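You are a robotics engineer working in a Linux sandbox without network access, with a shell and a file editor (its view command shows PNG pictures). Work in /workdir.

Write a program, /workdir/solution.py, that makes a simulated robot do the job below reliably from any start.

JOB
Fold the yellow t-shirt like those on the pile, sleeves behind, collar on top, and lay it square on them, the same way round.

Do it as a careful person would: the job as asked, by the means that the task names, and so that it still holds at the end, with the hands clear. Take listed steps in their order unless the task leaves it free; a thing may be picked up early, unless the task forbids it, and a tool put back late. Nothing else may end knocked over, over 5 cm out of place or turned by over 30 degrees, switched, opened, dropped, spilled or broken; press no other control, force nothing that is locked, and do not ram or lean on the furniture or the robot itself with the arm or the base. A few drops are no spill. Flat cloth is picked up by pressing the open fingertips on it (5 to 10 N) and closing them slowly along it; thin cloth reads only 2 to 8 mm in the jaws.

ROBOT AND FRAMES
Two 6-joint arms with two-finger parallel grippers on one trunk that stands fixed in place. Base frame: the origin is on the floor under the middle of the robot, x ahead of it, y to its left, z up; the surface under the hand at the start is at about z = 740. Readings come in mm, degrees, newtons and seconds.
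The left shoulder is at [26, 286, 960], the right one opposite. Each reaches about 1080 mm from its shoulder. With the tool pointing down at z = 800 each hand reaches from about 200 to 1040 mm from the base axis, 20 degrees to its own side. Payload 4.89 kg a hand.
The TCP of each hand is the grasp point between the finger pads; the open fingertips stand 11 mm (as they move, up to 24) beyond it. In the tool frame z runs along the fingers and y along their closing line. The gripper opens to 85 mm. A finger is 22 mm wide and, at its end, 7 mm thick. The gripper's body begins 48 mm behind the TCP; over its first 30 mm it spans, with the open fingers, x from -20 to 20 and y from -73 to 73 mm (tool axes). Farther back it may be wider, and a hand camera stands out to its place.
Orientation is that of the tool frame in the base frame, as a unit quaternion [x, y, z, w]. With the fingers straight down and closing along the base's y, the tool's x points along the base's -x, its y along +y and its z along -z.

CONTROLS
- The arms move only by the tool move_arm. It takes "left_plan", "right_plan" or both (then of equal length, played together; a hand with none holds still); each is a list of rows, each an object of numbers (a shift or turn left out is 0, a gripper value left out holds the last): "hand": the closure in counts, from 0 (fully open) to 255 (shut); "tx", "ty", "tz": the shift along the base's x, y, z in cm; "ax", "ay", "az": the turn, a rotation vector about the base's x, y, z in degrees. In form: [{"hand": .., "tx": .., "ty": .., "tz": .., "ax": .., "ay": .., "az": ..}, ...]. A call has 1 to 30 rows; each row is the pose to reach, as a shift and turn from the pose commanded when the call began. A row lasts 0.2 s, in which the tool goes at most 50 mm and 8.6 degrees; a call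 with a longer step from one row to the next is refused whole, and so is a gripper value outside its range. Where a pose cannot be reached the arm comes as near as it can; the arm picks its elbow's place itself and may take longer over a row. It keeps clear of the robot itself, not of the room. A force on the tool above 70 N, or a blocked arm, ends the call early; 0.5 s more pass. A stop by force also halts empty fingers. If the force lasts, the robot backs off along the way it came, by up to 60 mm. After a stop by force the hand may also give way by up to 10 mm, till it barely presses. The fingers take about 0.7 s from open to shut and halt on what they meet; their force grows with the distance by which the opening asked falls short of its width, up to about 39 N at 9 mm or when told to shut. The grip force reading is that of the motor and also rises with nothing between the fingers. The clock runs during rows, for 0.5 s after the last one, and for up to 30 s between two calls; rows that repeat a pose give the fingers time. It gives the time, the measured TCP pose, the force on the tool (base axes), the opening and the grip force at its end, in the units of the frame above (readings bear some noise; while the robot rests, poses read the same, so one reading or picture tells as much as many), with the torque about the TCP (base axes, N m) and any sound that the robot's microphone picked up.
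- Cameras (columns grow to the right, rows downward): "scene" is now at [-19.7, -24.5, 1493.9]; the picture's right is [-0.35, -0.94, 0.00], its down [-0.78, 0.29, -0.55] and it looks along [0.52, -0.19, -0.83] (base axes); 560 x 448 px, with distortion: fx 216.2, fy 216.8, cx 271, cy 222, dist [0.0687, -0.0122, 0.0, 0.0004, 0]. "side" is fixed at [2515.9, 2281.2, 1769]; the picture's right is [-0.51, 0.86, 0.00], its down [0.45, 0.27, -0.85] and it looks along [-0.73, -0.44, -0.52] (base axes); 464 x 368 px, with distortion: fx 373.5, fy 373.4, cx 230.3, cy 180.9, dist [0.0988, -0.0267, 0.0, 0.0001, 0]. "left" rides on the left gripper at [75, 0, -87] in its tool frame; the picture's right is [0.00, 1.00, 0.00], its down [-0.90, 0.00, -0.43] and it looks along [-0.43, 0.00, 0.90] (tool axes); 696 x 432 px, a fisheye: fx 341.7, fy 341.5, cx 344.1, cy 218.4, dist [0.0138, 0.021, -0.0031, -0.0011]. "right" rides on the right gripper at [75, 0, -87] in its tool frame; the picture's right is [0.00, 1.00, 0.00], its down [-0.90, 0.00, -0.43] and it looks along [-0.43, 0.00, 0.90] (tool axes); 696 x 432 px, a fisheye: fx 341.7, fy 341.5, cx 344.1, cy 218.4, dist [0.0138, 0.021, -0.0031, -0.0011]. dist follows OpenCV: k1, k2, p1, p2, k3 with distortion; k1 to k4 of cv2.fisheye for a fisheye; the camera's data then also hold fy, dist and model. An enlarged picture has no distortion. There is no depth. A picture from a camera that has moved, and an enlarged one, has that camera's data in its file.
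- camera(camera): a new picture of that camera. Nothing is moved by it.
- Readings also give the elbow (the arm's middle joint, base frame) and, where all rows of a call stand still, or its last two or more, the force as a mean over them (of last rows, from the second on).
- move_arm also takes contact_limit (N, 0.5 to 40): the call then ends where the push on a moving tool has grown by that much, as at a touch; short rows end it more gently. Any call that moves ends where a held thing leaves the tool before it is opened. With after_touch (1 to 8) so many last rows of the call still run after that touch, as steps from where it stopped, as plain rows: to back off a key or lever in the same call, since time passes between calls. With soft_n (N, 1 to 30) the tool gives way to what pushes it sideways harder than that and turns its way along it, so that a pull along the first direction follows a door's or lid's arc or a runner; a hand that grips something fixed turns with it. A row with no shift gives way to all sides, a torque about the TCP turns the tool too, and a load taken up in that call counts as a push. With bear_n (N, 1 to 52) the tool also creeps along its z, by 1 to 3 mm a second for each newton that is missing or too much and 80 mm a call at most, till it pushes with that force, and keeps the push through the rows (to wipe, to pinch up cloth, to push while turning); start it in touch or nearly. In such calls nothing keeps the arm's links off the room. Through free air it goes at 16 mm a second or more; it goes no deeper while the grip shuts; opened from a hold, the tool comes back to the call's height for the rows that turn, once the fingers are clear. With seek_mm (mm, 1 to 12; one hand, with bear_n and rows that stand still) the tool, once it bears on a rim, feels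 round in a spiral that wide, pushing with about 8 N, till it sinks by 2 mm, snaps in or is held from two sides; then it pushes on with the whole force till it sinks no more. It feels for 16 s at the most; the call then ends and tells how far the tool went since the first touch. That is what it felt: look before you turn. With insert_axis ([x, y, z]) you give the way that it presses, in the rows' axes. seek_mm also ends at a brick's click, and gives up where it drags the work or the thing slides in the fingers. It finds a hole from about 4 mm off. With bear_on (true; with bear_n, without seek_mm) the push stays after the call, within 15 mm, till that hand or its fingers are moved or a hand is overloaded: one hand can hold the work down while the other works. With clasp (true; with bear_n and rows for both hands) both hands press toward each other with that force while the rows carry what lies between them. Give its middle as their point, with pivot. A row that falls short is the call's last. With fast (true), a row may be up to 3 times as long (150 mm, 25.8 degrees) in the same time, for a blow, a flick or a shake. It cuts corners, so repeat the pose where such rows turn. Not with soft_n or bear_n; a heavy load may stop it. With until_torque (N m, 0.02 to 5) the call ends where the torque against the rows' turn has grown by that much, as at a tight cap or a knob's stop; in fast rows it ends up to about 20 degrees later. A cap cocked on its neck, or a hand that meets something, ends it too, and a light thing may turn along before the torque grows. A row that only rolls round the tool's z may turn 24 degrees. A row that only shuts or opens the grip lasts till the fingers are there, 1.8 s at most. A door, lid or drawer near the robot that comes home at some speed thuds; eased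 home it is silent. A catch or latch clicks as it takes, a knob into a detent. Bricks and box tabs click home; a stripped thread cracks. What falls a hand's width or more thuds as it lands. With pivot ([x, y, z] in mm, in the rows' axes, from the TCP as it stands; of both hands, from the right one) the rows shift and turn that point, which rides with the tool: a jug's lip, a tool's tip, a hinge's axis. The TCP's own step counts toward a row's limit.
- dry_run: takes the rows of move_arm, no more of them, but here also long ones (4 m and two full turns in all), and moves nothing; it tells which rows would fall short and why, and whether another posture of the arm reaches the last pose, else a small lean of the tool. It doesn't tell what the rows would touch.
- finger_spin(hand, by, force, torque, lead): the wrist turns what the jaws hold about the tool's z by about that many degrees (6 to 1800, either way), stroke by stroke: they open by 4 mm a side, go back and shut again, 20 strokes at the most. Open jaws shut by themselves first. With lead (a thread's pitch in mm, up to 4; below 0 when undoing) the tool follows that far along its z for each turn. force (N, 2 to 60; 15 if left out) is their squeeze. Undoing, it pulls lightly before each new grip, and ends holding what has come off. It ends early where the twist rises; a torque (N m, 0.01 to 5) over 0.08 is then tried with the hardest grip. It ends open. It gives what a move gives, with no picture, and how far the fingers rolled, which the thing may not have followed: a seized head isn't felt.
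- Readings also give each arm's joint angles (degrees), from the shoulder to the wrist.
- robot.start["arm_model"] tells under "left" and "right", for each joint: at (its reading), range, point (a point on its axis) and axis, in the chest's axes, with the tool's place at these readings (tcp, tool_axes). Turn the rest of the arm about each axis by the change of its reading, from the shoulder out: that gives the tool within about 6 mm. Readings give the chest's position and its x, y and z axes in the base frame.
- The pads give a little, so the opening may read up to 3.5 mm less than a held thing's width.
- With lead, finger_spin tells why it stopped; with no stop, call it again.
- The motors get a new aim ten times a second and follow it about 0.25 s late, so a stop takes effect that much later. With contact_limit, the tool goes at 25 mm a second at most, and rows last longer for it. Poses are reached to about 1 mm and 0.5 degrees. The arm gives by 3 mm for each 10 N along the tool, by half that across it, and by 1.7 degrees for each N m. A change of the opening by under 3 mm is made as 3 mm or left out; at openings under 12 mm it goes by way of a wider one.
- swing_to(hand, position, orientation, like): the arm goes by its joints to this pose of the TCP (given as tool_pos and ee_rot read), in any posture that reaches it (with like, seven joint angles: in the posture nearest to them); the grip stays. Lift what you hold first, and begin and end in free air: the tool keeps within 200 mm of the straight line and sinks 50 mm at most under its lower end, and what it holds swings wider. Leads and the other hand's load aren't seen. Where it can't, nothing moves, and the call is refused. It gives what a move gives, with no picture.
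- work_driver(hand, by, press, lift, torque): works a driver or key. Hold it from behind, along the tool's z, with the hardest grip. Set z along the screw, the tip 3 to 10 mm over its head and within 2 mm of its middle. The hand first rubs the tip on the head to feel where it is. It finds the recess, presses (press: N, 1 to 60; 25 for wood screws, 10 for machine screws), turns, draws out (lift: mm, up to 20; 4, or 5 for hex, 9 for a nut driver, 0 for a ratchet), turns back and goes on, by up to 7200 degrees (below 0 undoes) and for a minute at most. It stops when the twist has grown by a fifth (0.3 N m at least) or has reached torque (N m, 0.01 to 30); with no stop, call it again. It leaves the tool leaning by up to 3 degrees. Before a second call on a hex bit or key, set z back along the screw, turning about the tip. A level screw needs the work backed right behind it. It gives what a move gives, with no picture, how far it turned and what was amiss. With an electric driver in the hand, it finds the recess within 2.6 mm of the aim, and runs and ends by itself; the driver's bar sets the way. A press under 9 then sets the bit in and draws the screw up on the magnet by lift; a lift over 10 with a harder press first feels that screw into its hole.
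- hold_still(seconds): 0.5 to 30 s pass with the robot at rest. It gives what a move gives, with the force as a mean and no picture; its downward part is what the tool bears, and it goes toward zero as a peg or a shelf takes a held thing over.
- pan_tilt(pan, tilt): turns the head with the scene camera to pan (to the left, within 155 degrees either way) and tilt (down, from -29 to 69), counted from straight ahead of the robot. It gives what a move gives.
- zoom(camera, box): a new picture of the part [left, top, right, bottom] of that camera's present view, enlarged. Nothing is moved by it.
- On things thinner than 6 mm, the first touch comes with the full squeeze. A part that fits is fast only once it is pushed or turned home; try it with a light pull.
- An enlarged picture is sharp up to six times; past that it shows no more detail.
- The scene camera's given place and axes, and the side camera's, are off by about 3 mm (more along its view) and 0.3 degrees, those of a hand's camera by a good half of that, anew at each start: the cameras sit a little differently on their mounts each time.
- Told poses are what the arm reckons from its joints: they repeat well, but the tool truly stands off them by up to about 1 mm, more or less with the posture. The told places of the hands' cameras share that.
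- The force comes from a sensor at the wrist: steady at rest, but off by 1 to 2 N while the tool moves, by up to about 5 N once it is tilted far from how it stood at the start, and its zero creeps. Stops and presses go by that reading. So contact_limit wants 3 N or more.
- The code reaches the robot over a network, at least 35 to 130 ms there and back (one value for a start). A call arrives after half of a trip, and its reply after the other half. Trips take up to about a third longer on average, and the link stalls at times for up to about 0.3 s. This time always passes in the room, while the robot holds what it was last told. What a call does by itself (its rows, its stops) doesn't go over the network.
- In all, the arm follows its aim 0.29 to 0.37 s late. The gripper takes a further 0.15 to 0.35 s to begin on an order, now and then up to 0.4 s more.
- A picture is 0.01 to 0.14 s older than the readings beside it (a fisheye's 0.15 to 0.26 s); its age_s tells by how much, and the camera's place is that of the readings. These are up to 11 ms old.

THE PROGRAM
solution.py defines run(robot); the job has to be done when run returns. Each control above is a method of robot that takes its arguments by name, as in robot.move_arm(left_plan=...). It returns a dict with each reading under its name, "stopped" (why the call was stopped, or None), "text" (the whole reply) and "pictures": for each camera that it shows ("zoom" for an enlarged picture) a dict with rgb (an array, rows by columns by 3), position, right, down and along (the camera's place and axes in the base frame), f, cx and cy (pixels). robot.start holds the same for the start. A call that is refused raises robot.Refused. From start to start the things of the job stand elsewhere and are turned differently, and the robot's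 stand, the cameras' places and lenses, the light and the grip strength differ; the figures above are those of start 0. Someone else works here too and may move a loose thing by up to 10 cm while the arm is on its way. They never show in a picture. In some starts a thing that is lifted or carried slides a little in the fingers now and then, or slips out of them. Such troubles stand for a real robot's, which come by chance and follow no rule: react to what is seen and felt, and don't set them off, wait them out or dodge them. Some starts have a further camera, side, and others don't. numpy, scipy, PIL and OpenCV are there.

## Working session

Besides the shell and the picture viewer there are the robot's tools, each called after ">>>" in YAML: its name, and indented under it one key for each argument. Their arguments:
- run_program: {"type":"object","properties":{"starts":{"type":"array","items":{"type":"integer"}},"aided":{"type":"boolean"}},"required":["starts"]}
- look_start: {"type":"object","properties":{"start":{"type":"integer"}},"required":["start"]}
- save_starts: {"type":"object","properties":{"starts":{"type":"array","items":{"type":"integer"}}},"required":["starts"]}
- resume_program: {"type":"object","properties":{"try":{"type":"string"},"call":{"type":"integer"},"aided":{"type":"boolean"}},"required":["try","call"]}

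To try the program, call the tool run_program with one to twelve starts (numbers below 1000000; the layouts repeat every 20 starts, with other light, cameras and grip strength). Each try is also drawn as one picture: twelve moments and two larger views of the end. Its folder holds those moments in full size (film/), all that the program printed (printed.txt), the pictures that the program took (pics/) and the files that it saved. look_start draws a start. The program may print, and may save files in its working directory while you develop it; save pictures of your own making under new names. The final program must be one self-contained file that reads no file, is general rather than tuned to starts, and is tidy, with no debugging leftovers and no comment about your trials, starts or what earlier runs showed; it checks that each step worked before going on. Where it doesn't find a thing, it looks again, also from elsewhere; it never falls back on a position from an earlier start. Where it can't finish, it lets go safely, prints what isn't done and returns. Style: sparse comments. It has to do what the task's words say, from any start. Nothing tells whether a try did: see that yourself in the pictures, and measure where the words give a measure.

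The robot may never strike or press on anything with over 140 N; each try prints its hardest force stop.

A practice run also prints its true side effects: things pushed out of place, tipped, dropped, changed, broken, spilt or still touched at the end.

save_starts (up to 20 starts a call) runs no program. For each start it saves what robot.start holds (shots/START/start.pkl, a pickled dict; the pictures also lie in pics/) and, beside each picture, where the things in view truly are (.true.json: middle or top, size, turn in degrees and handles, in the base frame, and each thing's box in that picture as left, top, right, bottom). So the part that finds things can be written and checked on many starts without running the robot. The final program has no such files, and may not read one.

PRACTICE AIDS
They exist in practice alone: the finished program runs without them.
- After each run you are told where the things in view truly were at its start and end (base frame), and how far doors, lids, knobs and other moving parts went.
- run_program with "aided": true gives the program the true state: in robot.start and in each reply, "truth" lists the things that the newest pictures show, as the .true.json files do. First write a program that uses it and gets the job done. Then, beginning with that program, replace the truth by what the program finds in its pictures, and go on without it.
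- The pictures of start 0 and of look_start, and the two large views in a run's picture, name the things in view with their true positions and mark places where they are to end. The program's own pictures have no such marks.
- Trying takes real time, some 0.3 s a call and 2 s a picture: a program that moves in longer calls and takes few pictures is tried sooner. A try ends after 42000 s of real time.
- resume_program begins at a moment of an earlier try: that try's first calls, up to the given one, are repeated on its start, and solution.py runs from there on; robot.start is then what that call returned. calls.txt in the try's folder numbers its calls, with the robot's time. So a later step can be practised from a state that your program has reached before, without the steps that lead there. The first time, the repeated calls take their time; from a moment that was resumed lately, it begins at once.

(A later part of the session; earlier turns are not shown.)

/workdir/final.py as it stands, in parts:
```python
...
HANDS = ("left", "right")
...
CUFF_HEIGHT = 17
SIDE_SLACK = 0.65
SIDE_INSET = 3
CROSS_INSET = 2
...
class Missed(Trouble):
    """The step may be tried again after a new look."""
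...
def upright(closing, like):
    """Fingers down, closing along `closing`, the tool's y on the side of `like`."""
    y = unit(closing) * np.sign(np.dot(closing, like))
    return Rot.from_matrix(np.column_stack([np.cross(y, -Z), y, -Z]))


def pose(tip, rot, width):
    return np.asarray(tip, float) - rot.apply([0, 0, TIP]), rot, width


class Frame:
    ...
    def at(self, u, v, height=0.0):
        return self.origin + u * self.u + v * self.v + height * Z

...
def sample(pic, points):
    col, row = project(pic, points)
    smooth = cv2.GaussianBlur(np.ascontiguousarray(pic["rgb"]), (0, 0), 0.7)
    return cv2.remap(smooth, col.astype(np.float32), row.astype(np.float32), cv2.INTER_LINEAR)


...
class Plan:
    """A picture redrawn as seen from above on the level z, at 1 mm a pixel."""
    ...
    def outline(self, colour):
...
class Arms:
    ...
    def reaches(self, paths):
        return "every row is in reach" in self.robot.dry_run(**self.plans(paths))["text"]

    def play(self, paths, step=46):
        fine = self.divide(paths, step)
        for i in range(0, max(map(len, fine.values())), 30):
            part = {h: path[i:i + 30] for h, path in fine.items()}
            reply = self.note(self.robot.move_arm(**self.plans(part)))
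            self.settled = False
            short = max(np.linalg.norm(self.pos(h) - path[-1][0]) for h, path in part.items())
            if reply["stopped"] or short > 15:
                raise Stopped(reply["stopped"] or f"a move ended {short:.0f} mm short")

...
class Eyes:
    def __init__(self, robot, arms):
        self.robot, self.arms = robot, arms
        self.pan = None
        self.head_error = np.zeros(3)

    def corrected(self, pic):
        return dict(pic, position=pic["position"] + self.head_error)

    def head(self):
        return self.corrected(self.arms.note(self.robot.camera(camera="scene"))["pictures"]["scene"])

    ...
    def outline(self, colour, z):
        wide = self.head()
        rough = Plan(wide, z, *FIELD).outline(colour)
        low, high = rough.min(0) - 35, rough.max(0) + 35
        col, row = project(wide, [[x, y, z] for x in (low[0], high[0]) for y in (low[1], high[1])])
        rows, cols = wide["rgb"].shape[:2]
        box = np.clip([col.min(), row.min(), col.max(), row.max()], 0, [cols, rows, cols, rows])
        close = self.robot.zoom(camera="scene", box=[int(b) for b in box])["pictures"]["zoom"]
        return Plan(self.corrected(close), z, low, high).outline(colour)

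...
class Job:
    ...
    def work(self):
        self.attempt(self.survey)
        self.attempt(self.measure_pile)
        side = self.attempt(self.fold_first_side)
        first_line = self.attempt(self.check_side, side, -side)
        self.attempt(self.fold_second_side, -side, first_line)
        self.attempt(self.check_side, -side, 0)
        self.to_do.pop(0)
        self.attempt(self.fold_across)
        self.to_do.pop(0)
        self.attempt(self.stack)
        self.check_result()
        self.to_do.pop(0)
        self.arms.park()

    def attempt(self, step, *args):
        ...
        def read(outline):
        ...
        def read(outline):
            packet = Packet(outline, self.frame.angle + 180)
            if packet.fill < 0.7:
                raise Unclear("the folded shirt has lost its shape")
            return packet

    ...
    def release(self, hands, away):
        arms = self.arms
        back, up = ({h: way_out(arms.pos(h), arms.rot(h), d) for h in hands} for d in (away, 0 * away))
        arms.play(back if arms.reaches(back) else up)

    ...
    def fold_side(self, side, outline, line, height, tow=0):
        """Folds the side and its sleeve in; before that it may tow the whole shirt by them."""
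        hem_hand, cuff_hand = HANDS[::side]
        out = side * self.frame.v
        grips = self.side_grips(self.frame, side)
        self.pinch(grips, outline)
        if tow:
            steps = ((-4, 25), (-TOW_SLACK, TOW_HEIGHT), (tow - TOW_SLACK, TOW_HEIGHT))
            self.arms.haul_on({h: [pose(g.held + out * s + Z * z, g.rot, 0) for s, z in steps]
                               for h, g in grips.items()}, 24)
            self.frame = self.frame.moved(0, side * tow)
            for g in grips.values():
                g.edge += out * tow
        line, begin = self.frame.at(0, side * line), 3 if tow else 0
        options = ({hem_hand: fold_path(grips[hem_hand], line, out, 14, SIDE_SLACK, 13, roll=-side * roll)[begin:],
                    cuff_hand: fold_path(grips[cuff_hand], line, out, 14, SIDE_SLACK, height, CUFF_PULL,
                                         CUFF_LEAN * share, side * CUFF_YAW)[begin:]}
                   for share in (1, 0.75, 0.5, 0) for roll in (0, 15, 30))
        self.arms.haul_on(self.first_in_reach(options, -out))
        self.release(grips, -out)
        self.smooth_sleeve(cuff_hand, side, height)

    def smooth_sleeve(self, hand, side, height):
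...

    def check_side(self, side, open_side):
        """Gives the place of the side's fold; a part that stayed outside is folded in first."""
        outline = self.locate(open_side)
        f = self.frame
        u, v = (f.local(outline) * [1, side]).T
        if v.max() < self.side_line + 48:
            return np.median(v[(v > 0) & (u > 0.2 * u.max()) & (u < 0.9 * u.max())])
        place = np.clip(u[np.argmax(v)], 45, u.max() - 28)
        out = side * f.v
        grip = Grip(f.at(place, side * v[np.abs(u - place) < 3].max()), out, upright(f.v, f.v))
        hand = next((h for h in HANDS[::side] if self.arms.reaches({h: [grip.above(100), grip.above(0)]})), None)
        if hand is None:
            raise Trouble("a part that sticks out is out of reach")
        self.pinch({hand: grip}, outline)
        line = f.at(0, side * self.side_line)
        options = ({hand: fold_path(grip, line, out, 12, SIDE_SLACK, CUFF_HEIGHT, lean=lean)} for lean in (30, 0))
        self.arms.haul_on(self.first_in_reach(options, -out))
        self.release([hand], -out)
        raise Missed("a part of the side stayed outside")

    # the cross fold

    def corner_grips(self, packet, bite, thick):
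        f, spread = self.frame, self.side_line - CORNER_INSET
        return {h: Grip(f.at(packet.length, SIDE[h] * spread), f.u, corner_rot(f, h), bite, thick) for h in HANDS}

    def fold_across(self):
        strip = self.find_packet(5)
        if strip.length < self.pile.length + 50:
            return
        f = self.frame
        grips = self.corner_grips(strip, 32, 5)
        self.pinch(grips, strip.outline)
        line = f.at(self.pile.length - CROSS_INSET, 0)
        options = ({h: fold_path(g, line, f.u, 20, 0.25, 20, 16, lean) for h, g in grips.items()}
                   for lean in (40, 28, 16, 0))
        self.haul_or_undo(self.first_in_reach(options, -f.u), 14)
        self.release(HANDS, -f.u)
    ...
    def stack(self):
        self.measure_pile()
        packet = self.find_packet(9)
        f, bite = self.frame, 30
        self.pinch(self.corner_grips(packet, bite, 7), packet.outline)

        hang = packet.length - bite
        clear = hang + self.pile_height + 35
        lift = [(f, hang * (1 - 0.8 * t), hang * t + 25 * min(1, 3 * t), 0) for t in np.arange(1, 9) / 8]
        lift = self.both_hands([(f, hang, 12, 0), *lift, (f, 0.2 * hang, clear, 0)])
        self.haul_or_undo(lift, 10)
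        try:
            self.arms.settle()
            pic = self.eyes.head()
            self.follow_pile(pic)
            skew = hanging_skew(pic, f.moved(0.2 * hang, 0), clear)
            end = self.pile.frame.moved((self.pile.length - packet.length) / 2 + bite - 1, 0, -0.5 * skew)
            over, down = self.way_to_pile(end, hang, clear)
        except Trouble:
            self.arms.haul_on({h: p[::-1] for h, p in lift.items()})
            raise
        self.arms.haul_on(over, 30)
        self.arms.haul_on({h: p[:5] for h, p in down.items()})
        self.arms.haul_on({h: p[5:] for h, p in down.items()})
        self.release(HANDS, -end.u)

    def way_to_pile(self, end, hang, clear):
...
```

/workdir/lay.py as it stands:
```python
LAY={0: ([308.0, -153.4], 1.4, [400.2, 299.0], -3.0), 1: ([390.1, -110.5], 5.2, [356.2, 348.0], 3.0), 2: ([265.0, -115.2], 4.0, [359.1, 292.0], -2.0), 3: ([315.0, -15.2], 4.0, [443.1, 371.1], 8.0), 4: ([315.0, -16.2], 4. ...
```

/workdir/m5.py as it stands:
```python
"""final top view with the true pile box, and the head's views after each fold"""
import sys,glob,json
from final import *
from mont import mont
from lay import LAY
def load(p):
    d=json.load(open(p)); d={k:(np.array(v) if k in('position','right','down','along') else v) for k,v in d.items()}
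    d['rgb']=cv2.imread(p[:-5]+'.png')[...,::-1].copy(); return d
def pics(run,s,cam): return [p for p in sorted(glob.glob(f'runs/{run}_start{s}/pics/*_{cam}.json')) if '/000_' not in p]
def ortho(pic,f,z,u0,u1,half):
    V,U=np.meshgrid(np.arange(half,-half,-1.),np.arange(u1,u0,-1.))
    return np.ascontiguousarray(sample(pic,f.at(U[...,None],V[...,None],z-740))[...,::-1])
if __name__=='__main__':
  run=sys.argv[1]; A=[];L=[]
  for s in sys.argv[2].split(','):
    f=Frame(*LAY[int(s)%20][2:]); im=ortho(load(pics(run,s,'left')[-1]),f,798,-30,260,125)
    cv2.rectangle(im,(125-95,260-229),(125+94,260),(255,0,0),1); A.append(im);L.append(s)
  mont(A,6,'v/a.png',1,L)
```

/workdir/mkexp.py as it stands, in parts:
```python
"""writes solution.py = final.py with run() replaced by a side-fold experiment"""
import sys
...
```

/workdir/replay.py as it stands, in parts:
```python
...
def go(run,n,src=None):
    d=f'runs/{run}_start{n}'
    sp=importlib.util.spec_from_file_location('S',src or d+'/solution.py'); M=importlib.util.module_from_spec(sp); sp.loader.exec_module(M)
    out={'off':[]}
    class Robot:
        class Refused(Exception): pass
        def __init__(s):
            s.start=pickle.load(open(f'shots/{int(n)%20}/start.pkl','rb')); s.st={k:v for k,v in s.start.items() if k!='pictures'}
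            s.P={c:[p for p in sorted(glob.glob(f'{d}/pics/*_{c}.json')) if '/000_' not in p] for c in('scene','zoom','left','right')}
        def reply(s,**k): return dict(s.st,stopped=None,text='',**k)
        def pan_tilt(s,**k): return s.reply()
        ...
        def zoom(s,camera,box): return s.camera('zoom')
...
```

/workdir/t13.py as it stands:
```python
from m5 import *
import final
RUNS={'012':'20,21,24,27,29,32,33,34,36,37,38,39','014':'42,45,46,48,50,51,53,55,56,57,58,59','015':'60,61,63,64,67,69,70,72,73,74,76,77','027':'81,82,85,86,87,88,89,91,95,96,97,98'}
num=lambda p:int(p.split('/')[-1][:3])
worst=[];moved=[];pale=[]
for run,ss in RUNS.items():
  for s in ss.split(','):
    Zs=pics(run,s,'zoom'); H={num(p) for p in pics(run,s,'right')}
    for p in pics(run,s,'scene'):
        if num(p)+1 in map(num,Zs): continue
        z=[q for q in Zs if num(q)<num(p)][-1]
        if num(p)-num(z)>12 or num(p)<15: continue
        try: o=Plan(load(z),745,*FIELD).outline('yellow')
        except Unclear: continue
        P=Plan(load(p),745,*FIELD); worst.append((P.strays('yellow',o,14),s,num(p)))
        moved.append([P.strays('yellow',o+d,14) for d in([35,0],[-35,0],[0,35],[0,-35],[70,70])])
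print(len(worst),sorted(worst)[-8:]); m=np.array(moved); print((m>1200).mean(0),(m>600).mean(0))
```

View /workdir/v/a.png

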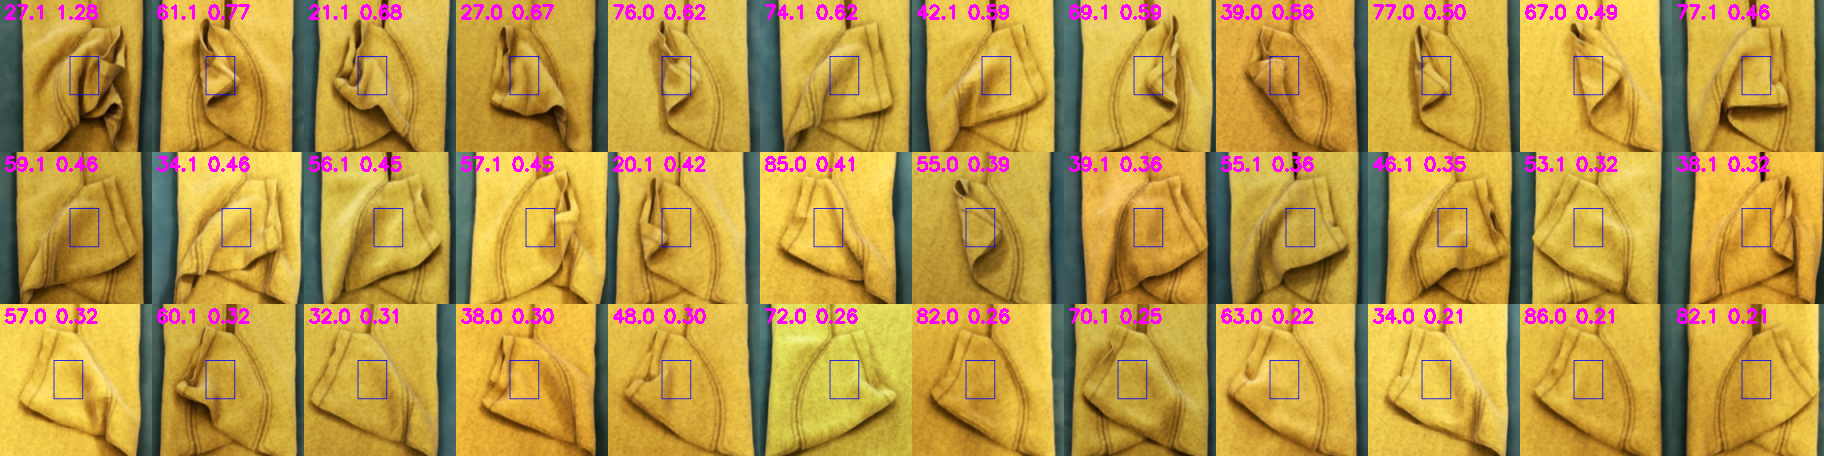

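```bash
cd /workdir && python3 - <<'E'
s=open('final.py').read()
def rep(a,b):
    global s
    assert s.count(a)==1,a
    s=s.replace(a,b)
a=s.index('        self.smooth_sleeve(cuff_hand, side, height)\n');b=s.index('\n    def check_side(')
s=s[:a]+s[b:]
rep('''        raise Missed("a part of the side stayed outside")
''','''        raise Missed("a part of the side stayed outside")

    def smooth_sleeve(self, side, height):
        """Where the folded sleeve shows deep shadows, strokes it toward the cuff's outer corner."""
        f, aside = self.frame, side * (self.side_line - 30)
        outer, inner = self.shirt.cuff[:, 0]
        u, v = np.meshgrid(outer + np.arange(46), side * np.arange(-28, 8))
        green = sample(self.eyes.close, f.at(u[..., None], v[..., None], height - 7))[..., 1]
        dark, usual, bright = np.percentile(cv2.GaussianBlur(green, (0, 0), 1.5), [2, 50, 98])
        if bright - dark < 0.3 * usual:
            return
        start, end = f.at(inner - 50, aside, height), f.at(outer - 25, -aside, height)
        rot = upright(end - start, f.v)
        above = [pose(start + 100 * Z, rot, 0)]
        stroke = [pose(p, rot, 0) for p in (start, start, end, end + 100 * Z)]
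        if hand := self.arms.hand_for(above + stroke, HANDS[::-side]):
            self.arms.play({hand: above})
            self.arms.play({hand: stroke}, 25)
''')
rep('''        hand = next((h for h in HANDS[::side] if self.arms.reaches({h: [grip.above(100), grip.above(0)]})), None)
''','''        hand = self.arms.hand_for([grip.above(100), grip.above(0)], HANDS[::side])
''')
rep('''    def play(self, paths, step=46):''','''    def hand_for(self, path, hands):
        return next((h for h in hands if self.reaches({h: path})), None)

    def play(self, paths, step=46):''')
rep('''        self.pan = None
''','''        self.pan = self.close = None
''')
rep('''        close = self.robot.zoom(camera="scene", box=[int(b) for b in box])["pictures"]["zoom"]
        return Plan(self.corrected(close), z, low, high).outline(colour)''','''        self.close = self.corrected(self.robot.zoom(camera="scene", box=[int(b) for b in box])["pictures"]["zoom"])
        return Plan(self.close, z, low, high).outline(colour)''')
rep('''        self.attempt(self.fold_second_side, -side, first_line)
        self.attempt(self.check_side, -side, 0)
''','''        self.smooth_sleeve(side, STROKE_HEIGHTS[0])
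        self.attempt(self.fold_second_side, -side, first_line)
        self.attempt(self.check_side, -side, 0)
        self.smooth_sleeve(-side, STROKE_HEIGHTS[1])
''')
rep("SIDE_SLACK = 0.65\nSIDE_INSET = 3","STROKE_HEIGHTS = 18, 25\nSIDE_SLACK = 0.65\nSIDE_INSET = 4")
rep("f, bite = self.frame, 30","f, bite = self.frame, 36")
open('final.py','w').write(s)
E
cat > mkdev.py <<'E'
s=open('final.py').read()
def rep(a,b):
    global s
    assert s.count(a)==1,a
    s=s.replace(a,b)
W="[self.arms.state[h+'_grip_width'] for h in HANDS]"
rep("        hang = packet.length - bite\n",f"        print('jaws',{W},end=' ')\n        hang = packet.length - bite\n")
rep("            pic = self.eyes.head()\n",f"            pic = self.eyes.head(); print({W},end=' ')\n")
rep("        self.release(HANDS, -end.u)\n",f"        print({W})\n        self.release(HANDS, -end.u)\n")
rep("        if bright - dark < 0.3 * usual:\n","        print('shade %.2f'%((bright-dark)/usual),end=' ')\n        if bright - dark < 0.3 * usual:\n")
open('solution.py','w').write(s)
E
python3 mkdev.py; python3 replay.py 015 67,61,64 solution.py; python3 replay.py 027 87,98 final.py; sed -i "s/for p in pics(run,s,'scene'):/for p in pics(run,s,'scene')[:-1]:/" t13.py; python3 t13.py
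```

```text
67 {off: [-1,1,0,0,-4,-6,-6,-6],pile: (-1,-1,0.7,42),side: [80,80],pk: (234,173,0.89),skew: (-2.1),mid: [0,6,6],w: [169,190,205],v: (-98,113),u: (8,237)} shade 0.49 shade 0.12 jaws [4, 4] [4, 4] [4, 4] The shirt measures 228 x 193 mm, the pile 
61 {off: [0,4,-2,4,-2,3,-8,-2],pile: (-6,-3,0.3,43),side: [80,80],pk: (225,166,0.92),skew: (-1.7),mid: [-1,-3,-2],w: [167,169,170],v: (-93,85),u: (-6,219)} shade 0.11 shade 0.74 jaws [4, 4] [4, 4] [4, 4] The shirt measures 223 x 169 mm, the pile 
64 {off: [5,0,1,0,2,1,-10,-4],pile: (0,1,0.4,38),side: [79,80],pk: (228,170,0.92),skew: (0.8),mid: [1,2,4],w: [165,171,187],v: (-92,99),u: (14,231)} shade 0.11 shade 0.07 jaws [4, 4] [4, 4] [4, 4] The shirt measures 217 x 178 mm, the pile 
87 {off: [],pile: (-1,-1,0.5,42)} Stopped: no more pictures. Not done: folding the sides in, folding the shirt across, layin
98 {off: [0,-1,-2,3,-6,-5,-17,-8],pile: (-2,0,0.8,41),side: [81,82],pk: (239,168,0.93),skew: (3.6),mid: [1,-1,-3],w: [166,176,188],v: (-97,94),u: (-2,230)} 
184 [(0, '97', 27), (0, '97', 51), (0, '97', 75), (0, '97', 108), (0, '98', 27), (0, '98', 52), (0, '98', 76), (0, '98', 107)]
[0.76086957 0.86413043 0.97826087 0.80434783 1.        ] [0.88043478 0.90217391 1.         0.82065217 1.        ]
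```

```bash
cd /workdir && wc -l final.py solution.py && cat final.py
```

```text
  876 final.py
  879 solution.py
 1755 total
"""Folds a t-shirt that lies back up and lays it, collar up, on the pile beside it.

Both sides are folded in, then the hem is folded up to the collar. The packet is taken
by the corners of that fold and laid down toward the robot, which turns it over.
"""
import cv2
import numpy as np
from scipy.spatial import cKDTree
from scipy.spatial.transform import Rotation as Rot

HANDS = ("left", "right")
SIDE = {"left": 1, "right": -1}
TABLE = 740.0
FIELD = ((120, -700), (1050, 750))
TIP = 24.0  # fingertips beyond the TCP, jaws nearly shut
Z = np.array([0.0, 0.0, 1.0])
DOWN = Rot.from_quat([0, 1, 0, 0])
VIEWS = ((0, 330), (0, 560), (25, 560), (-25, 560))  # head pan, parked hands' distance aside

CUFF_PLACE = 0.56  # along the cuff, from its outer corner
CUFF_LEAN = 53
CUFF_YAW = 10
CUFF_PULL = 14
CUFF_HEIGHT = 17
STROKE_HEIGHTS = 18, 25
SIDE_SLACK = 0.65
SIDE_INSET = 4
CROSS_INSET = 2
CORNER_INSET = 22
TOW_HEIGHT, TOW_SLACK = 85, 22
TAIL_DRAG = -10


class Trouble(Exception):
    """The job can't go on."""


class Missed(Trouble):
    """The step may be tried again after a new look."""


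class Unclear(Missed):
    """A picture doesn't show what was looked for."""


class Stopped(Trouble):
    """A move ended early."""


# ---------------------------------------------------------------- geometry

def unit(v):
    return np.asarray(v, float) / np.linalg.norm(v)


def turn(axis, degrees):
    return Rot.from_rotvec(unit(axis) * degrees, degrees=True)


def upright(closing, like):
    """Fingers down, closing along `closing`, the tool's y on the side of `like`."""
    y = unit(closing) * np.sign(np.dot(closing, like))
    return Rot.from_matrix(np.column_stack([np.cross(y, -Z), y, -Z]))


def pose(tip, rot, width):
    return np.asarray(tip, float) - rot.apply([0, 0, TIP]), rot, width


class Frame:
    """Axes on the table: u at `angle` from the base's x, v to the left of it."""

    def __init__(self, origin, angle):
        self.origin = np.array([origin[0], origin[1], TABLE])
        self.angle = (angle + 180) % 360 - 180
        self.u = turn(Z, angle).apply([1, 0, 0])
        self.v = np.cross(Z, self.u)

    def at(self, u, v, height=0.0):
        return self.origin + u * self.u + v * self.v + height * Z

    def moved(self, u, v, angle=0.0):
        return Frame(self.at(u, v), self.angle + angle)

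    def local(self, points):
        return (np.asarray(points)[..., :2] - self.origin[:2]) @ np.array([self.u[:2], self.v[:2]]).T

    def world(self, uv):
        return self.origin[:2] + np.asarray(uv) @ np.array([self.u[:2], self.v[:2]])


# ---------------------------------------------------------------- pictures

def project(pic, points):
    d = np.asarray(points, float) - pic["position"]
    x, y, z = d @ pic["right"], d @ pic["down"], d @ pic["along"]
    k = pic.get("dist")
    if pic.get("model") == "fisheye":
        r = np.hypot(x, y) + 1e-9
        t = np.arctan2(r, z)
        g = t * (1 + k[0] * t**2 + k[1] * t**4 + k[2] * t**6 + k[3] * t**8) / r
        a, b, seen = x * g, y * g, t < 1.05
    else:
        a, b = x / np.maximum(z, 1), y / np.maximum(z, 1)
        r2 = a * a + b * b
        seen = (z > 1) & (r2 < 3.2)
        if k is not None and len(k) == 5:
            g = 1 + k[0] * r2 + k[1] * r2**2 + k[4] * r2**3
            a, b = (a * g + 2 * k[2] * a * b + k[3] * (r2 + 2 * a * a),
                    b * g + 2 * k[3] * a * b + k[2] * (r2 + 2 * b * b))
    return (np.where(seen, pic["cx"] + pic["f"] * a, -1e4),
            np.where(seen, pic["cy"] + pic.get("fy", pic["f"]) * b, -1e4))


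def sample(pic, points):
    col, row = project(pic, points)
    smooth = cv2.GaussianBlur(np.ascontiguousarray(pic["rgb"]), (0, 0), 0.7)
    return cv2.remap(smooth, col.astype(np.float32), row.astype(np.float32), cv2.INTER_LINEAR)


def coloured(rgb, colour):
    r, g, b = cv2.split(rgb.astype(np.float32))
    hue = (g - b) / np.maximum(r - b, 1)
    if colour == "yellow":
        return (r > 45) & (b < 0.62 * r) & (hue > 0.42) & (g < 1.06 * r)
    return (r > 45) & (b < 0.68 * r) & (hue < 0.35) & (g < 0.68 * r)


class Plan:
    """A picture redrawn as seen from above on the level z, at 1 mm a pixel."""

    def __init__(self, pic, z, low, high):
        self.low = np.floor(low[:2])
        x, y = np.meshgrid(np.arange(self.low[0], high[0]), np.arange(self.low[1], high[1]))
        self.rgb = sample(pic, np.stack([x, y, np.full_like(x, z)], -1))

    def cells(self, points):
        cell = np.rint(points[..., :2] - self.low).astype(int)
        return cell[..., 1], cell[..., 0]

    def outline(self, colour):
        mask = cv2.morphologyEx(coloured(self.rgb, colour).astype(np.uint8), cv2.MORPH_OPEN, np.ones((3, 3)))
        mask = cv2.morphologyEx(mask, cv2.MORPH_CLOSE, np.ones((5, 5)))
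        found = cv2.findContours(mask, cv2.RETR_EXTERNAL, cv2.CHAIN_APPROX_NONE)[0]
        best = max(found, key=cv2.contourArea, default=None)
        if best is None or cv2.contourArea(best) < 12000:
            raise Unclear(f"no {colour} shirt in view")
        return best[:, 0] + self.low

    def strays(self, colour, outline, margin):
        """The area by which the cloth that lay within the outline now goes more than `margin` beyond it."""
        known = np.zeros(self.rgb.shape[:2], np.uint8)
        corners = [np.rint(outline - self.low).astype(np.int32)]
        cv2.fillPoly(known, corners, 1)
        cv2.polylines(known, corners, True, 1, 2 * margin)
        known = known > 0
        cloth = coloured(self.rgb, colour) & (self.rgb[..., 0] > 110)
        if not np.any(cloth & known):
            return 0
        paleness = self.rgb[..., 2] / (self.rgb[..., 0] + 1.0)
        cloth &= paleness < np.median(paleness[cloth & known]) + 0.13
        parts = cv2.connectedComponents(cv2.morphologyEx(cloth.astype(np.uint8), cv2.MORPH_OPEN, np.ones((7, 7))))[1]
        return int(np.sum(np.isin(parts, parts[known & (parts > 0)]) & ~known))


# ---------------------------------------------------------------- shapes

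def centroid(outline):
    m = cv2.moments(outline.astype(np.float32))
    return np.array([m["m10"], m["m01"]]) / m["m00"]


def fit_line(along, across):
    """across = slope * along + offset, with stray points left out."""
    if len(along) < 30:
        raise Unclear("an edge is too short")
    keep = np.ones(len(along), bool)
    for _ in range(4):
        line = np.polyfit(along[keep], across[keep], 1)
        miss = np.abs(across - np.polyval(line, along))
        keep = miss < max(1.5, 2.5 * np.median(miss))
    return line


def register(model, outline, frame):
    """Moves `frame` so that its points `model` lie on the outline; also gives the share that fits."""
    tree = cKDTree(outline)
    for reach in np.geomspace(80, 5, 40):
        dist, near = tree.query(frame.world(model))
        use = dist <= max(reach, np.percentile(dist, 40))
        a, b = model[use], outline[near[use]]
        h = (a - a.mean(0)).T @ (b - b.mean(0))
        angle = np.degrees(np.arctan2(h[0, 1] - h[1, 0], h[0, 0] + h[1, 1]))
        frame = Frame(b.mean(0) - Frame((0, 0), angle).world(a.mean(0)), angle)
    return frame, np.mean(tree.query(frame.world(model))[0] < 6)


class Shirt:
    """The shirt lying open: u runs from the collar's tips to the hem."""

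    def __init__(self, outline):
        middle, tree = centroid(outline), cKDTree(outline)

        def lopsided(angle):
            f = Frame(middle, angle)
            return np.mean(tree.query(f.world(f.local(outline[::4]) * [1, -1]))[0])

        angle = min(np.arange(-90, 90, 2.0), key=lopsided)
        angle = min(angle + np.arange(-2, 2, 0.1), key=lopsided)
        if lopsided(angle) > 4:
            raise Unclear("the shirt doesn't show whole and flat")
        uv = Frame(middle, angle).local(outline)
        if uv[np.argmax(np.abs(uv[:, 1])), 0] > 0:
            angle, uv = angle + 180, -uv
        self.frame = Frame(middle, angle).moved(uv[:, 0].min(), 0)
        self.outline = outline
        self.edge = uv = self.frame.local(outline)
        u, v = uv[:, 0], np.abs(uv[:, 1])
        self.length = np.percentile(u, 90)
        self.half = np.median(v[(u > 0.6 * self.length) & (u < 0.9 * self.length)])
        corners = []
        for side in (1, -1):
            sleeve = uv[side * uv[:, 1] > self.half + 15] * [1, side]
            if len(sleeve) < 20:
                raise Unclear("the sleeves aren't spread out")
            corners.append([sleeve[np.argmax(sleeve @ [-0.25, 1])], sleeve[np.argmax(sleeve @ [1, 0.25])]])
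        self.cuff = np.mean(corners, 0)


class Packet:
    """Folded cloth: u runs along its middle, from its straight end to the collar."""

    def __init__(self, outline, angle=None):
        middle, (a, b), slant = cv2.minAreaRect(outline.astype(np.float32))
        if angle is None:
            angle = slant if a > b else slant + 90
            if Frame(middle, angle).local(centroid(outline))[0] > 0:
                angle += 180
        f = Frame(middle, angle)
        for _ in range(3):
            u, v = f.local(outline).T
            mid = (u > u.min() + 0.12 * np.ptp(u)) & (u < u.min() + 0.83 * np.ptp(u))
            left, right = (fit_line(u[k], v[k]) for k in (mid & (v > v.mean()), mid & (v < v.mean())))
            slope, offset = (left + right) / 2
            start = np.median(u[(np.abs(v - offset) < 55) & (u < u.mean())])
            f = f.moved(start, offset + slope * start, np.degrees(np.arctan(slope)))
        self.frame, self.outline = f, outline
        self.length = f.local(outline)[:, 0].max()
        self.width = np.polyval(left - right, self.length / 2)
        self.fill = cv2.contourArea(outline.astype(np.float32)) / (a * b)

    @property
    def middle(self):
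        return self.frame.at(self.length / 2, 0)


# ---------------------------------------------------------------- arms

def counts(width):
    return int(round(np.clip(255 * (1 - width / 85), 0, 255)))


class Arms:
    """Plays paths of (TCP position, orientation, opening) and keeps the last readings."""

    def __init__(self, robot):
        self.robot = robot
        self.state = robot.start
        self.settled = False

    def note(self, reply):
        if "left_tool_pos" in reply:
            self.state = reply
        return reply

    def pos(self, hand):
        return np.array(self.state[hand + "_tool_pos"], float)

    def rot(self, hand):
        return Rot.from_quat(self.state[hand + "_ee_rot"])

    def holding(self):
        return [h for h in HANDS if 0.8 < self.state[h + "_grip_width"] < 20]

    def plans(self, paths):
        plans = {}
        for hand, path in paths.items():
            plans[hand + "_plan"] = rows = []
            for p, r, width in path:
                step = np.r_[(p - self.pos(hand)) / 10, (r * self.rot(hand).inv()).as_rotvec(degrees=True)]
                rows.append(dict(zip(("tx", "ty", "tz", "ax", "ay", "az"), step.round(3).tolist())))
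                if width is not None:
                    rows[-1]["hand"] = counts(width)
        return plans

    def divide(self, paths, step):
        at = {h: (self.pos(h), self.rot(h)) for h in paths}
        fine = {h: [] for h in paths}
        for goals in zip(*paths.values()):
            goal = dict(zip(paths, goals))
            shift = {h: goal[h][0] - at[h][0] for h in paths}
            spin = {h: (goal[h][1] * at[h][1].inv()).as_rotvec(degrees=True) for h in paths}
            n = int(np.ceil(max(max(np.linalg.norm(shift[h]) / step, np.linalg.norm(spin[h]) / 8.2, 1)
                                for h in paths)))
            for h in paths:
                fine[h] += [(at[h][0] + shift[h] * t, Rot.from_rotvec(spin[h] * t, degrees=True) * at[h][1],
                             goal[h][2]) for t in np.arange(1, n + 1) / n]
            at = goal
        return fine

    def reaches(self, paths):
        return "every row is in reach" in self.robot.dry_run(**self.plans(paths))["text"]

    def hand_for(self, path, hands):
        return next((h for h in hands if self.reaches({h: path})), None)

    def play(self, paths, step=46):
        fine = self.divide(paths, step)
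        for i in range(0, max(map(len, fine.values())), 30):
            part = {h: path[i:i + 30] for h, path in fine.items()}
            reply = self.note(self.robot.move_arm(**self.plans(part)))
            self.settled = False
            short = max(np.linalg.norm(self.pos(h) - path[-1][0]) for h, path in part.items())
            if reply["stopped"] or short > 15:
                raise Stopped(reply["stopped"] or f"a move ended {short:.0f} mm short")

    def travel(self, paths):
        """Goes through free air; where the arms would meet, one goes before the other."""
        if len(paths) > 1 and not self.reaches(paths):
            first = next((h for h in paths if self.reaches({h: paths[h]})), None)
            if first:
                self.play({first: paths[first]})
                paths = {h: path for h, path in paths.items() if h != first}
        self.play(paths)

    def settle(self):
        """Pictures are older than their readings, so the arms must have been at rest for a while."""
        if not self.settled:
            self.note(self.robot.hold_still(seconds=0.5))
            self.settled = True

    def haul(self, paths, step=46):
        """Plays paths with cloth in the jaws. Gives the row at which a hand lost it, else None."""
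        before = self.holding()
        try:
            self.play(paths, step)
        except Stopped:
            if self.holding() == before:
                raise
        if self.holding() == before:
            return None
        hand, path = next(iter(paths.items()))
        return int(np.argmin([np.linalg.norm(p[0] - self.pos(hand)) for p in path]))

    def haul_on(self, paths, step=46):
        """The same, but goes on to the end with whatever is still held."""
        while (row := self.haul(paths, step)) is not None:
            paths = {h: path[row:] for h, path in paths.items()}

    def bear(self, rows, force=7):
        self.note(self.robot.move_arm(**{h + "_plan": r for h, r in rows.items()}, bear_n=force))

    def park(self, aside=VIEWS[0][1]):
        places = {h: np.array([600.0, SIDE[h] * aside, 1010.0]) for h in HANDS}
        if paths := {h: [(p, DOWN, None)] for h, p in places.items() if np.linalg.norm(self.pos(h) - p) > 5}:
            self.travel(paths)


# ---------------------------------------------------------------- eyes

class Eyes:
    def __init__(self, robot, arms):
        self.robot, self.arms = robot, arms
        self.pan = self.close = None
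        self.head_error = np.zeros(3)

    def corrected(self, pic):
        return dict(pic, position=pic["position"] + self.head_error)

    def head(self):
        return self.corrected(self.arms.note(self.robot.camera(camera="scene"))["pictures"]["scene"])

    def hand(self, hand):
        """The hand camera's picture, with the fingers' part blacked out."""
< truncated lines 389-564 >
....fold_across)
        self.to_do.pop(0)
        self.attempt(self.stack)
        self.check_result()
        self.to_do.pop(0)
        self.arms.park()

    def attempt(self, step, *args):
        for tries_left in (3, 2, 1, 0):
            try:
                return step(*args)
            except Missed as reason:
                if not tries_left:
                    raise
                print(f"Trying again: {reason}.")
                self.let_go()

    def let_go(self):
        """Sets down what is held, opens the hands and parks them."""
        arms = self.arms
        if held := arms.holding():
            drop = min(arms.pos(h)[2] for h in held) - (TABLE + self.pile_height + 50)
            if drop > 0:
                arms.play({h: [(arms.pos(h) - drop * Z, arms.rot(h), 0)] for h in held}, 30)
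        if low := [h for h in HANDS if arms.pos(h)[2] < TABLE + 160]:
            steps = ((8, None), (8, 45), (8, 45), (110, 55))
            arms.play({h: [(arms.pos(h) + z * Z, arms.rot(h), w) for z, w in steps] for h in low})
        arms.park()

    # looking

    def survey(self):
        self.eyes.calibrate(self.eyes.find("yellow", 3, Shirt))

    def measure_pile(self):
        self.pile, self.pile_height = self.eyes.pile()

    @property
    def side_line(self):
        return self.pile.width / 2 - SIDE_INSET

    def locate(self, open_side):
        """Finds the partly folded shirt by its collar, its hem and the side still open, if any."""
        edge = self.shirt.edge
        model = edge[(np.abs(edge[:, 1]) < 60) | (open_side * edge[:, 1] > 0)][::3]

        def read(outline):
            u, v = self.frame.local(outline).T
            collar = v[u < u.min() + 25]
            guesses = self.frame, self.frame.moved(u.min(), (collar.min() + collar.max()) / 2)
            frame, share = max((register(model, outline, f) for f in guesses), key=lambda fit: fit[1])
            if share < 0.45:
                raise Unclear("the shirt has lost its shape")
            self.frame = frame
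            return outline

        return self.eyes.find("yellow", 3 if open_side else 5, read)

    def find_packet(self, height):
        def read(outline):
            packet = Packet(outline, self.frame.angle + 180)
            if packet.fill < 0.7:
                raise Unclear("the folded shirt has lost its shape")
            return packet

        packet = self.eyes.find("yellow", height, read)
        self.frame = packet.frame.moved(packet.length, 0, 180)
        return packet

    # handling cloth

    def pinch(self, grips, outline):
        arms = self.arms
        arms.travel({h: [g.above(100), g.above(58)] for h, g in grips.items()})
        if Plan(self.eyes.head(), TABLE + 5, *FIELD).strays("yellow", outline, 14) > 1200:
            raise Missed("the shirt has been moved")
        for _ in range(3):
            for h, g in grips.items():
                g.edge += self.eyes.edge_offset(h, g) * g.normal
            arms.play({h: [g.above(z) for z in (35, 12, 2)] for h, g in grips.items()})
            arms.bear({h: [{"tz": 0.0}] * 3 for h in grips})
            arms.bear({h: g.closing_rows() for h, g in grips.items()})
            grips = {h: g for h, g in grips.items() if h not in arms.holding()}
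            if not grips:
                return
            for g in grips.values():
                g.bite += 4
            arms.play({h: [(arms.pos(h) + 15 * Z, g.rot, None), g.above(58), g.above(58)] for h, g in grips.items()})
        raise Missed("the fingers didn't catch the cloth")

    def in_reach(self, paths, away):
        """Whether the paths can be followed, with room to spare for letting go at their end."""
        return self.arms.reaches({h: p + way_out(*p[-1][:2], 1.5 * away)[-3::2] for h, p in paths.items()})

    def first_in_reach(self, options, away):
        for paths in options:
            if self.in_reach(paths, away):
                return paths
        raise Trouble("a fold is out of the arms' reach")

    def release(self, hands, away):
        arms = self.arms
        back, up = ({h: way_out(arms.pos(h), arms.rot(h), d) for h in hands} for d in (away, 0 * away))
        arms.play(back if arms.reaches(back) else up)

    def haul_or_undo(self, paths, rows):
        """Where a hand loses the cloth within the first `rows` rows, the other lays it back."""
        row = self.arms.haul(paths)
        if row is None:
            return
        if row < rows:
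            self.arms.haul_on({h: p[row::-1] for h, p in paths.items()})
            raise Missed("the cloth slipped from the fingers")
        self.arms.haul_on({h: p[row:] for h, p in paths.items()})

    # the sides

    def side_grips(self, f, side):
        shirt = self.shirt
        hem_hand, cuff_hand = HANDS[::side]
        cuff = shirt.cuff[1] - shirt.cuff[0]
        u, v = shirt.cuff[0] + CUFF_PLACE * cuff
        normal = cuff[0] * side * f.v - cuff[1] * f.u
        return {hem_hand: Grip(f.at(shirt.length - 30, side * shirt.half), side * f.v, upright(f.v, f.v)),
                cuff_hand: Grip(f.at(u, side * v), normal, upright(normal, f.v))}

    def room_needed(self, side):
        """How far the shirt has to go toward the other side for both hands to get at this one."""
        for shift in range(0, 165, 15):
            grips = self.side_grips(self.frame.moved(0, side * (12 - shift)), side)
            gap = min(np.linalg.norm(self.pile.outline - g.edge[:2], axis=1).min() for g in grips.values())
            if gap > 42 and self.arms.reaches({h: [g.above(100), g.above(0)] for h, g in grips.items()}):
                break
        return shift

    def fold_first_side(self):
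        self.shirt = self.eyes.find("yellow", 3, Shirt)
        self.frame = self.shirt.frame
        if abs(self.frame.angle) > 50 or abs(self.pile.frame.angle) > 50:
            raise Trouble("the shirt or the pile lies the wrong way round for these arms")
        room = {side: self.room_needed(side) for side in (-1, 1)}
        side = -1 if room[-1] == 0 else 1
        tow = room[-side] + 10 if room[-side] else 0
        self.fold_side(side, self.shirt.outline, self.side_line, CUFF_HEIGHT, tow)
        return side

    def fold_second_side(self, side, first_line):
        outline = self.locate(side)
        line = self.side_line + np.clip((first_line - self.side_line) / 2, -5, 8)
        self.fold_side(side, outline, line, CUFF_HEIGHT + 4)

    def fold_side(self, side, outline, line, height, tow=0):
        """Folds the side and its sleeve in; before that it may tow the whole shirt by them."""
        hem_hand, cuff_hand = HANDS[::side]
        out = side * self.frame.v
        grips = self.side_grips(self.frame, side)
        self.pinch(grips, outline)
        if tow:
            steps = ((-4, 25), (-TOW_SLACK, TOW_HEIGHT), (tow - TOW_SLACK, TOW_HEIGHT))
            self.arms.haul_on({h: [pose(g.held + out * s + Z * z, g.rot, 0) for s, z in steps]
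                               for h, g in grips.items()}, 24)
            self.frame = self.frame.moved(0, side * tow)
            for g in grips.values():
                g.edge += out * tow
        line, begin = self.frame.at(0, side * line), 3 if tow else 0
        options = ({hem_hand: fold_path(grips[hem_hand], line, out, 14, SIDE_SLACK, 13, roll=-side * roll)[begin:],
                    cuff_hand: fold_path(grips[cuff_hand], line, out, 14, SIDE_SLACK, height, CUFF_PULL,
                                         CUFF_LEAN * share, side * CUFF_YAW)[begin:]}
                   for share in (1, 0.75, 0.5, 0) for roll in (0, 15, 30))
        self.arms.haul_on(self.first_in_reach(options, -out))
        self.release(grips, -out)

    def check_side(self, side, open_side):
        """Gives the place of the side's fold; a part that stayed outside is folded in first."""
        outline = self.locate(open_side)
        f = self.frame
        u, v = (f.local(outline) * [1, side]).T
        if v.max() < self.side_line + 48:
            return np.median(v[(v > 0) & (u > 0.2 * u.max()) & (u < 0.9 * u.max())])
        place = np.clip(u[np.argmax(v)], 45, u.max() - 28)
        out = side * f.v
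        grip = Grip(f.at(place, side * v[np.abs(u - place) < 3].max()), out, upright(f.v, f.v))
        hand = self.arms.hand_for([grip.above(100), grip.above(0)], HANDS[::side])
        if hand is None:
            raise Trouble("a part that sticks out is out of reach")
        self.pinch({hand: grip}, outline)
        line = f.at(0, side * self.side_line)
        options = ({hand: fold_path(grip, line, out, 12, SIDE_SLACK, CUFF_HEIGHT, lean=lean)} for lean in (30, 0))
        self.arms.haul_on(self.first_in_reach(options, -out))
        self.release([hand], -out)
        raise Missed("a part of the side stayed outside")

    def smooth_sleeve(self, side, height):
        """Where the folded sleeve shows deep shadows, strokes it toward the cuff's outer corner."""
        f, aside = self.frame, side * (self.side_line - 30)
        outer, inner = self.shirt.cuff[:, 0]
        u, v = np.meshgrid(outer + np.arange(46), side * np.arange(-28, 8))
        green = sample(self.eyes.close, f.at(u[..., None], v[..., None], height - 7))[..., 1]
        dark, usual, bright = np.percentile(cv2.GaussianBlur(green, (0, 0), 1.5), [2, 50, 98])
        if bright - dark < 0.3 * usual:
            return
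        start, end = f.at(inner - 50, aside, height), f.at(outer - 25, -aside, height)
        rot = upright(end - start, f.v)
        above = [pose(start + 100 * Z, rot, 0)]
        stroke = [pose(p, rot, 0) for p in (start, start, end, end + 100 * Z)]
        if hand := self.arms.hand_for(above + stroke, HANDS[::-side]):
            self.arms.play({hand: above})
            self.arms.play({hand: stroke}, 25)

    # the cross fold

    def corner_grips(self, packet, bite, thick):
        f, spread = self.frame, self.side_line - CORNER_INSET
        return {h: Grip(f.at(packet.length, SIDE[h] * spread), f.u, corner_rot(f, h), bite, thick) for h in HANDS}

    def fold_across(self):
        strip = self.find_packet(5)
        if strip.length < self.pile.length + 50:
            return
        f = self.frame
        grips = self.corner_grips(strip, 32, 5)
        self.pinch(grips, strip.outline)
        line = f.at(self.pile.length - CROSS_INSET, 0)
        options = ({h: fold_path(g, line, f.u, 20, 0.25, 20, 16, lean) for h, g in grips.items()}
                   for lean in (40, 28, 16, 0))
        self.haul_or_undo(self.first_in_reach(options, -f.u), 14)
        self.release(HANDS, -f.u)
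        if self.find_packet(9).length > self.pile.length + 50:
            raise Missed("the cross fold didn't stay")

    # onto the pile

    def both_hands(self, stations):
        """Paths that hold the packet's fold at each (frame, u, height, lean)."""
        spread = self.side_line - CORNER_INSET + 1
        return {h: [pose(f.at(u, SIDE[h] * spread, height), turn(f.v, -lean) * corner_rot(f, h), 0)
                    for f, u, height, lean in stations] for h in HANDS}

    def follow_pile(self, pic):
        """Takes up a move of the pile, as seen by the head while the hands are full."""
        pile = self.pile
        plan = Plan(pic, TABLE + self.pile_height - 8, pile.middle - 290, pile.middle + 290)
        if plan.strays("red", pile.outline, 18) < 900:
            return
        seen = plan.outline("red")
        model = pile.frame.local(pile.outline)
        guess = Frame(pile.frame.origin[:2] + centroid(seen) - centroid(pile.outline), pile.frame.angle)
        frame, share = register(model[::3], seen, guess)
        if share < 0.4:
            raise Unclear("the pile has been moved out of view")
        pile.frame, pile.outline = frame, frame.world(model)

    def stack(self):
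        self.measure_pile()
        packet = self.find_packet(9)
        f, bite = self.frame, 36
        self.pinch(self.corner_grips(packet, bite, 7), packet.outline)

        hang = packet.length - bite
        clear = hang + self.pile_height + 35
        lift = [(f, hang * (1 - 0.8 * t), hang * t + 25 * min(1, 3 * t), 0) for t in np.arange(1, 9) / 8]
        lift = self.both_hands([(f, hang, 12, 0), *lift, (f, 0.2 * hang, clear, 0)])
        self.haul_or_undo(lift, 10)
        try:
            self.arms.settle()
            pic = self.eyes.head()
            self.follow_pile(pic)
            skew = hanging_skew(pic, f.moved(0.2 * hang, 0), clear)
            end = self.pile.frame.moved((self.pile.length - packet.length) / 2 + bite - 1, 0, -0.5 * skew)
            over, down = self.way_to_pile(end, hang, clear)
        except Trouble:
            self.arms.haul_on({h: p[::-1] for h, p in lift.items()})
            raise
        self.arms.haul_on(over, 30)
        self.arms.haul_on({h: p[:5] for h, p in down.items()})
        self.arms.haul_on({h: p[5:] for h, p in down.items()})
        self.release(HANDS, -end.u)

    def way_to_pile(self, end, hang, clear):
        """Brings the packet over the pile's far edge, and from there down toward the robot."""
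        far, top = hang + TAIL_DRAG, self.pile_height
        for pitch in (55, 45, 35, 65, 25):
            over = self.both_hands([(end, far - 50, clear, pitch), (end, far, hang + top + 15, pitch)])
            if not self.arms.reaches(over):
                continue
            for lean in range(30, -21, -10):
                down = self.both_hands([(end, far * (1 - t), top + hang * (1 - t) + 22 * t,
                                         pitch + (lean - pitch) * t) for t in np.linspace(0, 1, 15)])
                if self.in_reach({h: over[h] + down[h] for h in HANDS}, -end.u):
                    return over, down
        raise Trouble("the pile is out of the arms' reach")

    def check_result(self):
        pile = self.pile
        self.arms.park()
        plan = Plan(self.eyes.from_above(pile.middle), TABLE + self.pile_height + 16,
                    pile.middle - 230, pile.middle + 230)
        packet = Packet(plan.outline("yellow"), pile.frame.angle)
        ours, theirs = pile.frame.local(packet.outline), pile.frame.local(pile.outline)
        gaps = np.r_[theirs.min(0) - ours.min(0), ours.max(0) - theirs.max(0)]
        twist = packet.frame.angle - pile.frame.angle
        print(f"The shirt measures {packet.length:.0f} x {packet.width:.0f} mm, the pile {pile.length:.0f} x "
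              f"{pile.width:.0f} mm; edges within {np.abs(gaps).max():.0f} mm, turned by {twist:.0f} degrees.")
        if np.abs(gaps).max() > 25 or abs(twist) > 10:
            raise Trouble("the shirt lies off the pile's edges")


def run(robot):
    job = Job(robot)
    try:
        job.work()
    except (Trouble, robot.Refused) as reason:
        print(f"Stopped: {reason}. Not done: {', '.join(job.to_do) or 'parking the hands'}.")
        try:
            job.let_go()
        except (Trouble, robot.Refused) as reason:
            print(f"The hands couldn't be cleared: {reason}.")
```

```bash
cd /workdir && cat mkdev.py && ls && diff final.py solution.py
```

```text
s=open('final.py').read()
def rep(a,b):
    global s
    assert s.count(a)==1,a
    s=s.replace(a,b)
W="[self.arms.state[h+'_grip_width'] for h in HANDS]"
rep("        hang = packet.length - bite\n",f"        print('jaws',{W},end=' ')\n        hang = packet.length - bite\n")
rep("            pic = self.eyes.head()\n",f"            pic = self.eyes.head(); print({W},end=' ')\n")
rep("        self.release(HANDS, -end.u)\n",f"        print({W})\n        self.release(HANDS, -end.u)\n")
rep("        if bright - dark < 0.3 * usual:\n","        print('shade %.2f'%((bright-dark)/usual),end=' ')\n        if bright - dark < 0.3 * usual:\n")
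open('solution.py','w').write(s)
arm.py
core.py
dev.py
dry1.py
dry2.py
e1.py
e2.py
e3.py
e4.py
fake.py
final.py
final_014.py
final_015.py
final_027.py
ids.py
job.py
job_007.py
job_009.py
lay.py
lib.py
m1.py
m2.py
m3.py
m4.py
m5.py
m6.py
m7.py
m8.py
mkdev.py
mkexp.py
mock.py
mont.py
pics
probe.py
replay.py
runs
shots
show.py
sol_010.py
solution.py
start0
t1.py
t10.py
t11.py
t12.py
t13.py
t14.py
t2.py
t3.py
t4.py
t5.py
t6.py
t7.py
t8.py
t9.py
v
var.py
758a759
>         print('shade %.2f'%((bright-dark)/usual),end=' ')
817a819
>         print('jaws',[self.arms.state[h+'_grip_width'] for h in HANDS],end=' ')
825c827
<             pic = self.eyes.head()
---
>             pic = self.eyes.head(); print([self.arms.state[h+'_grip_width'] for h in HANDS],end=' ')
835a838
>         print([self.arms.state[h+'_grip_width'] for h in HANDS])
```

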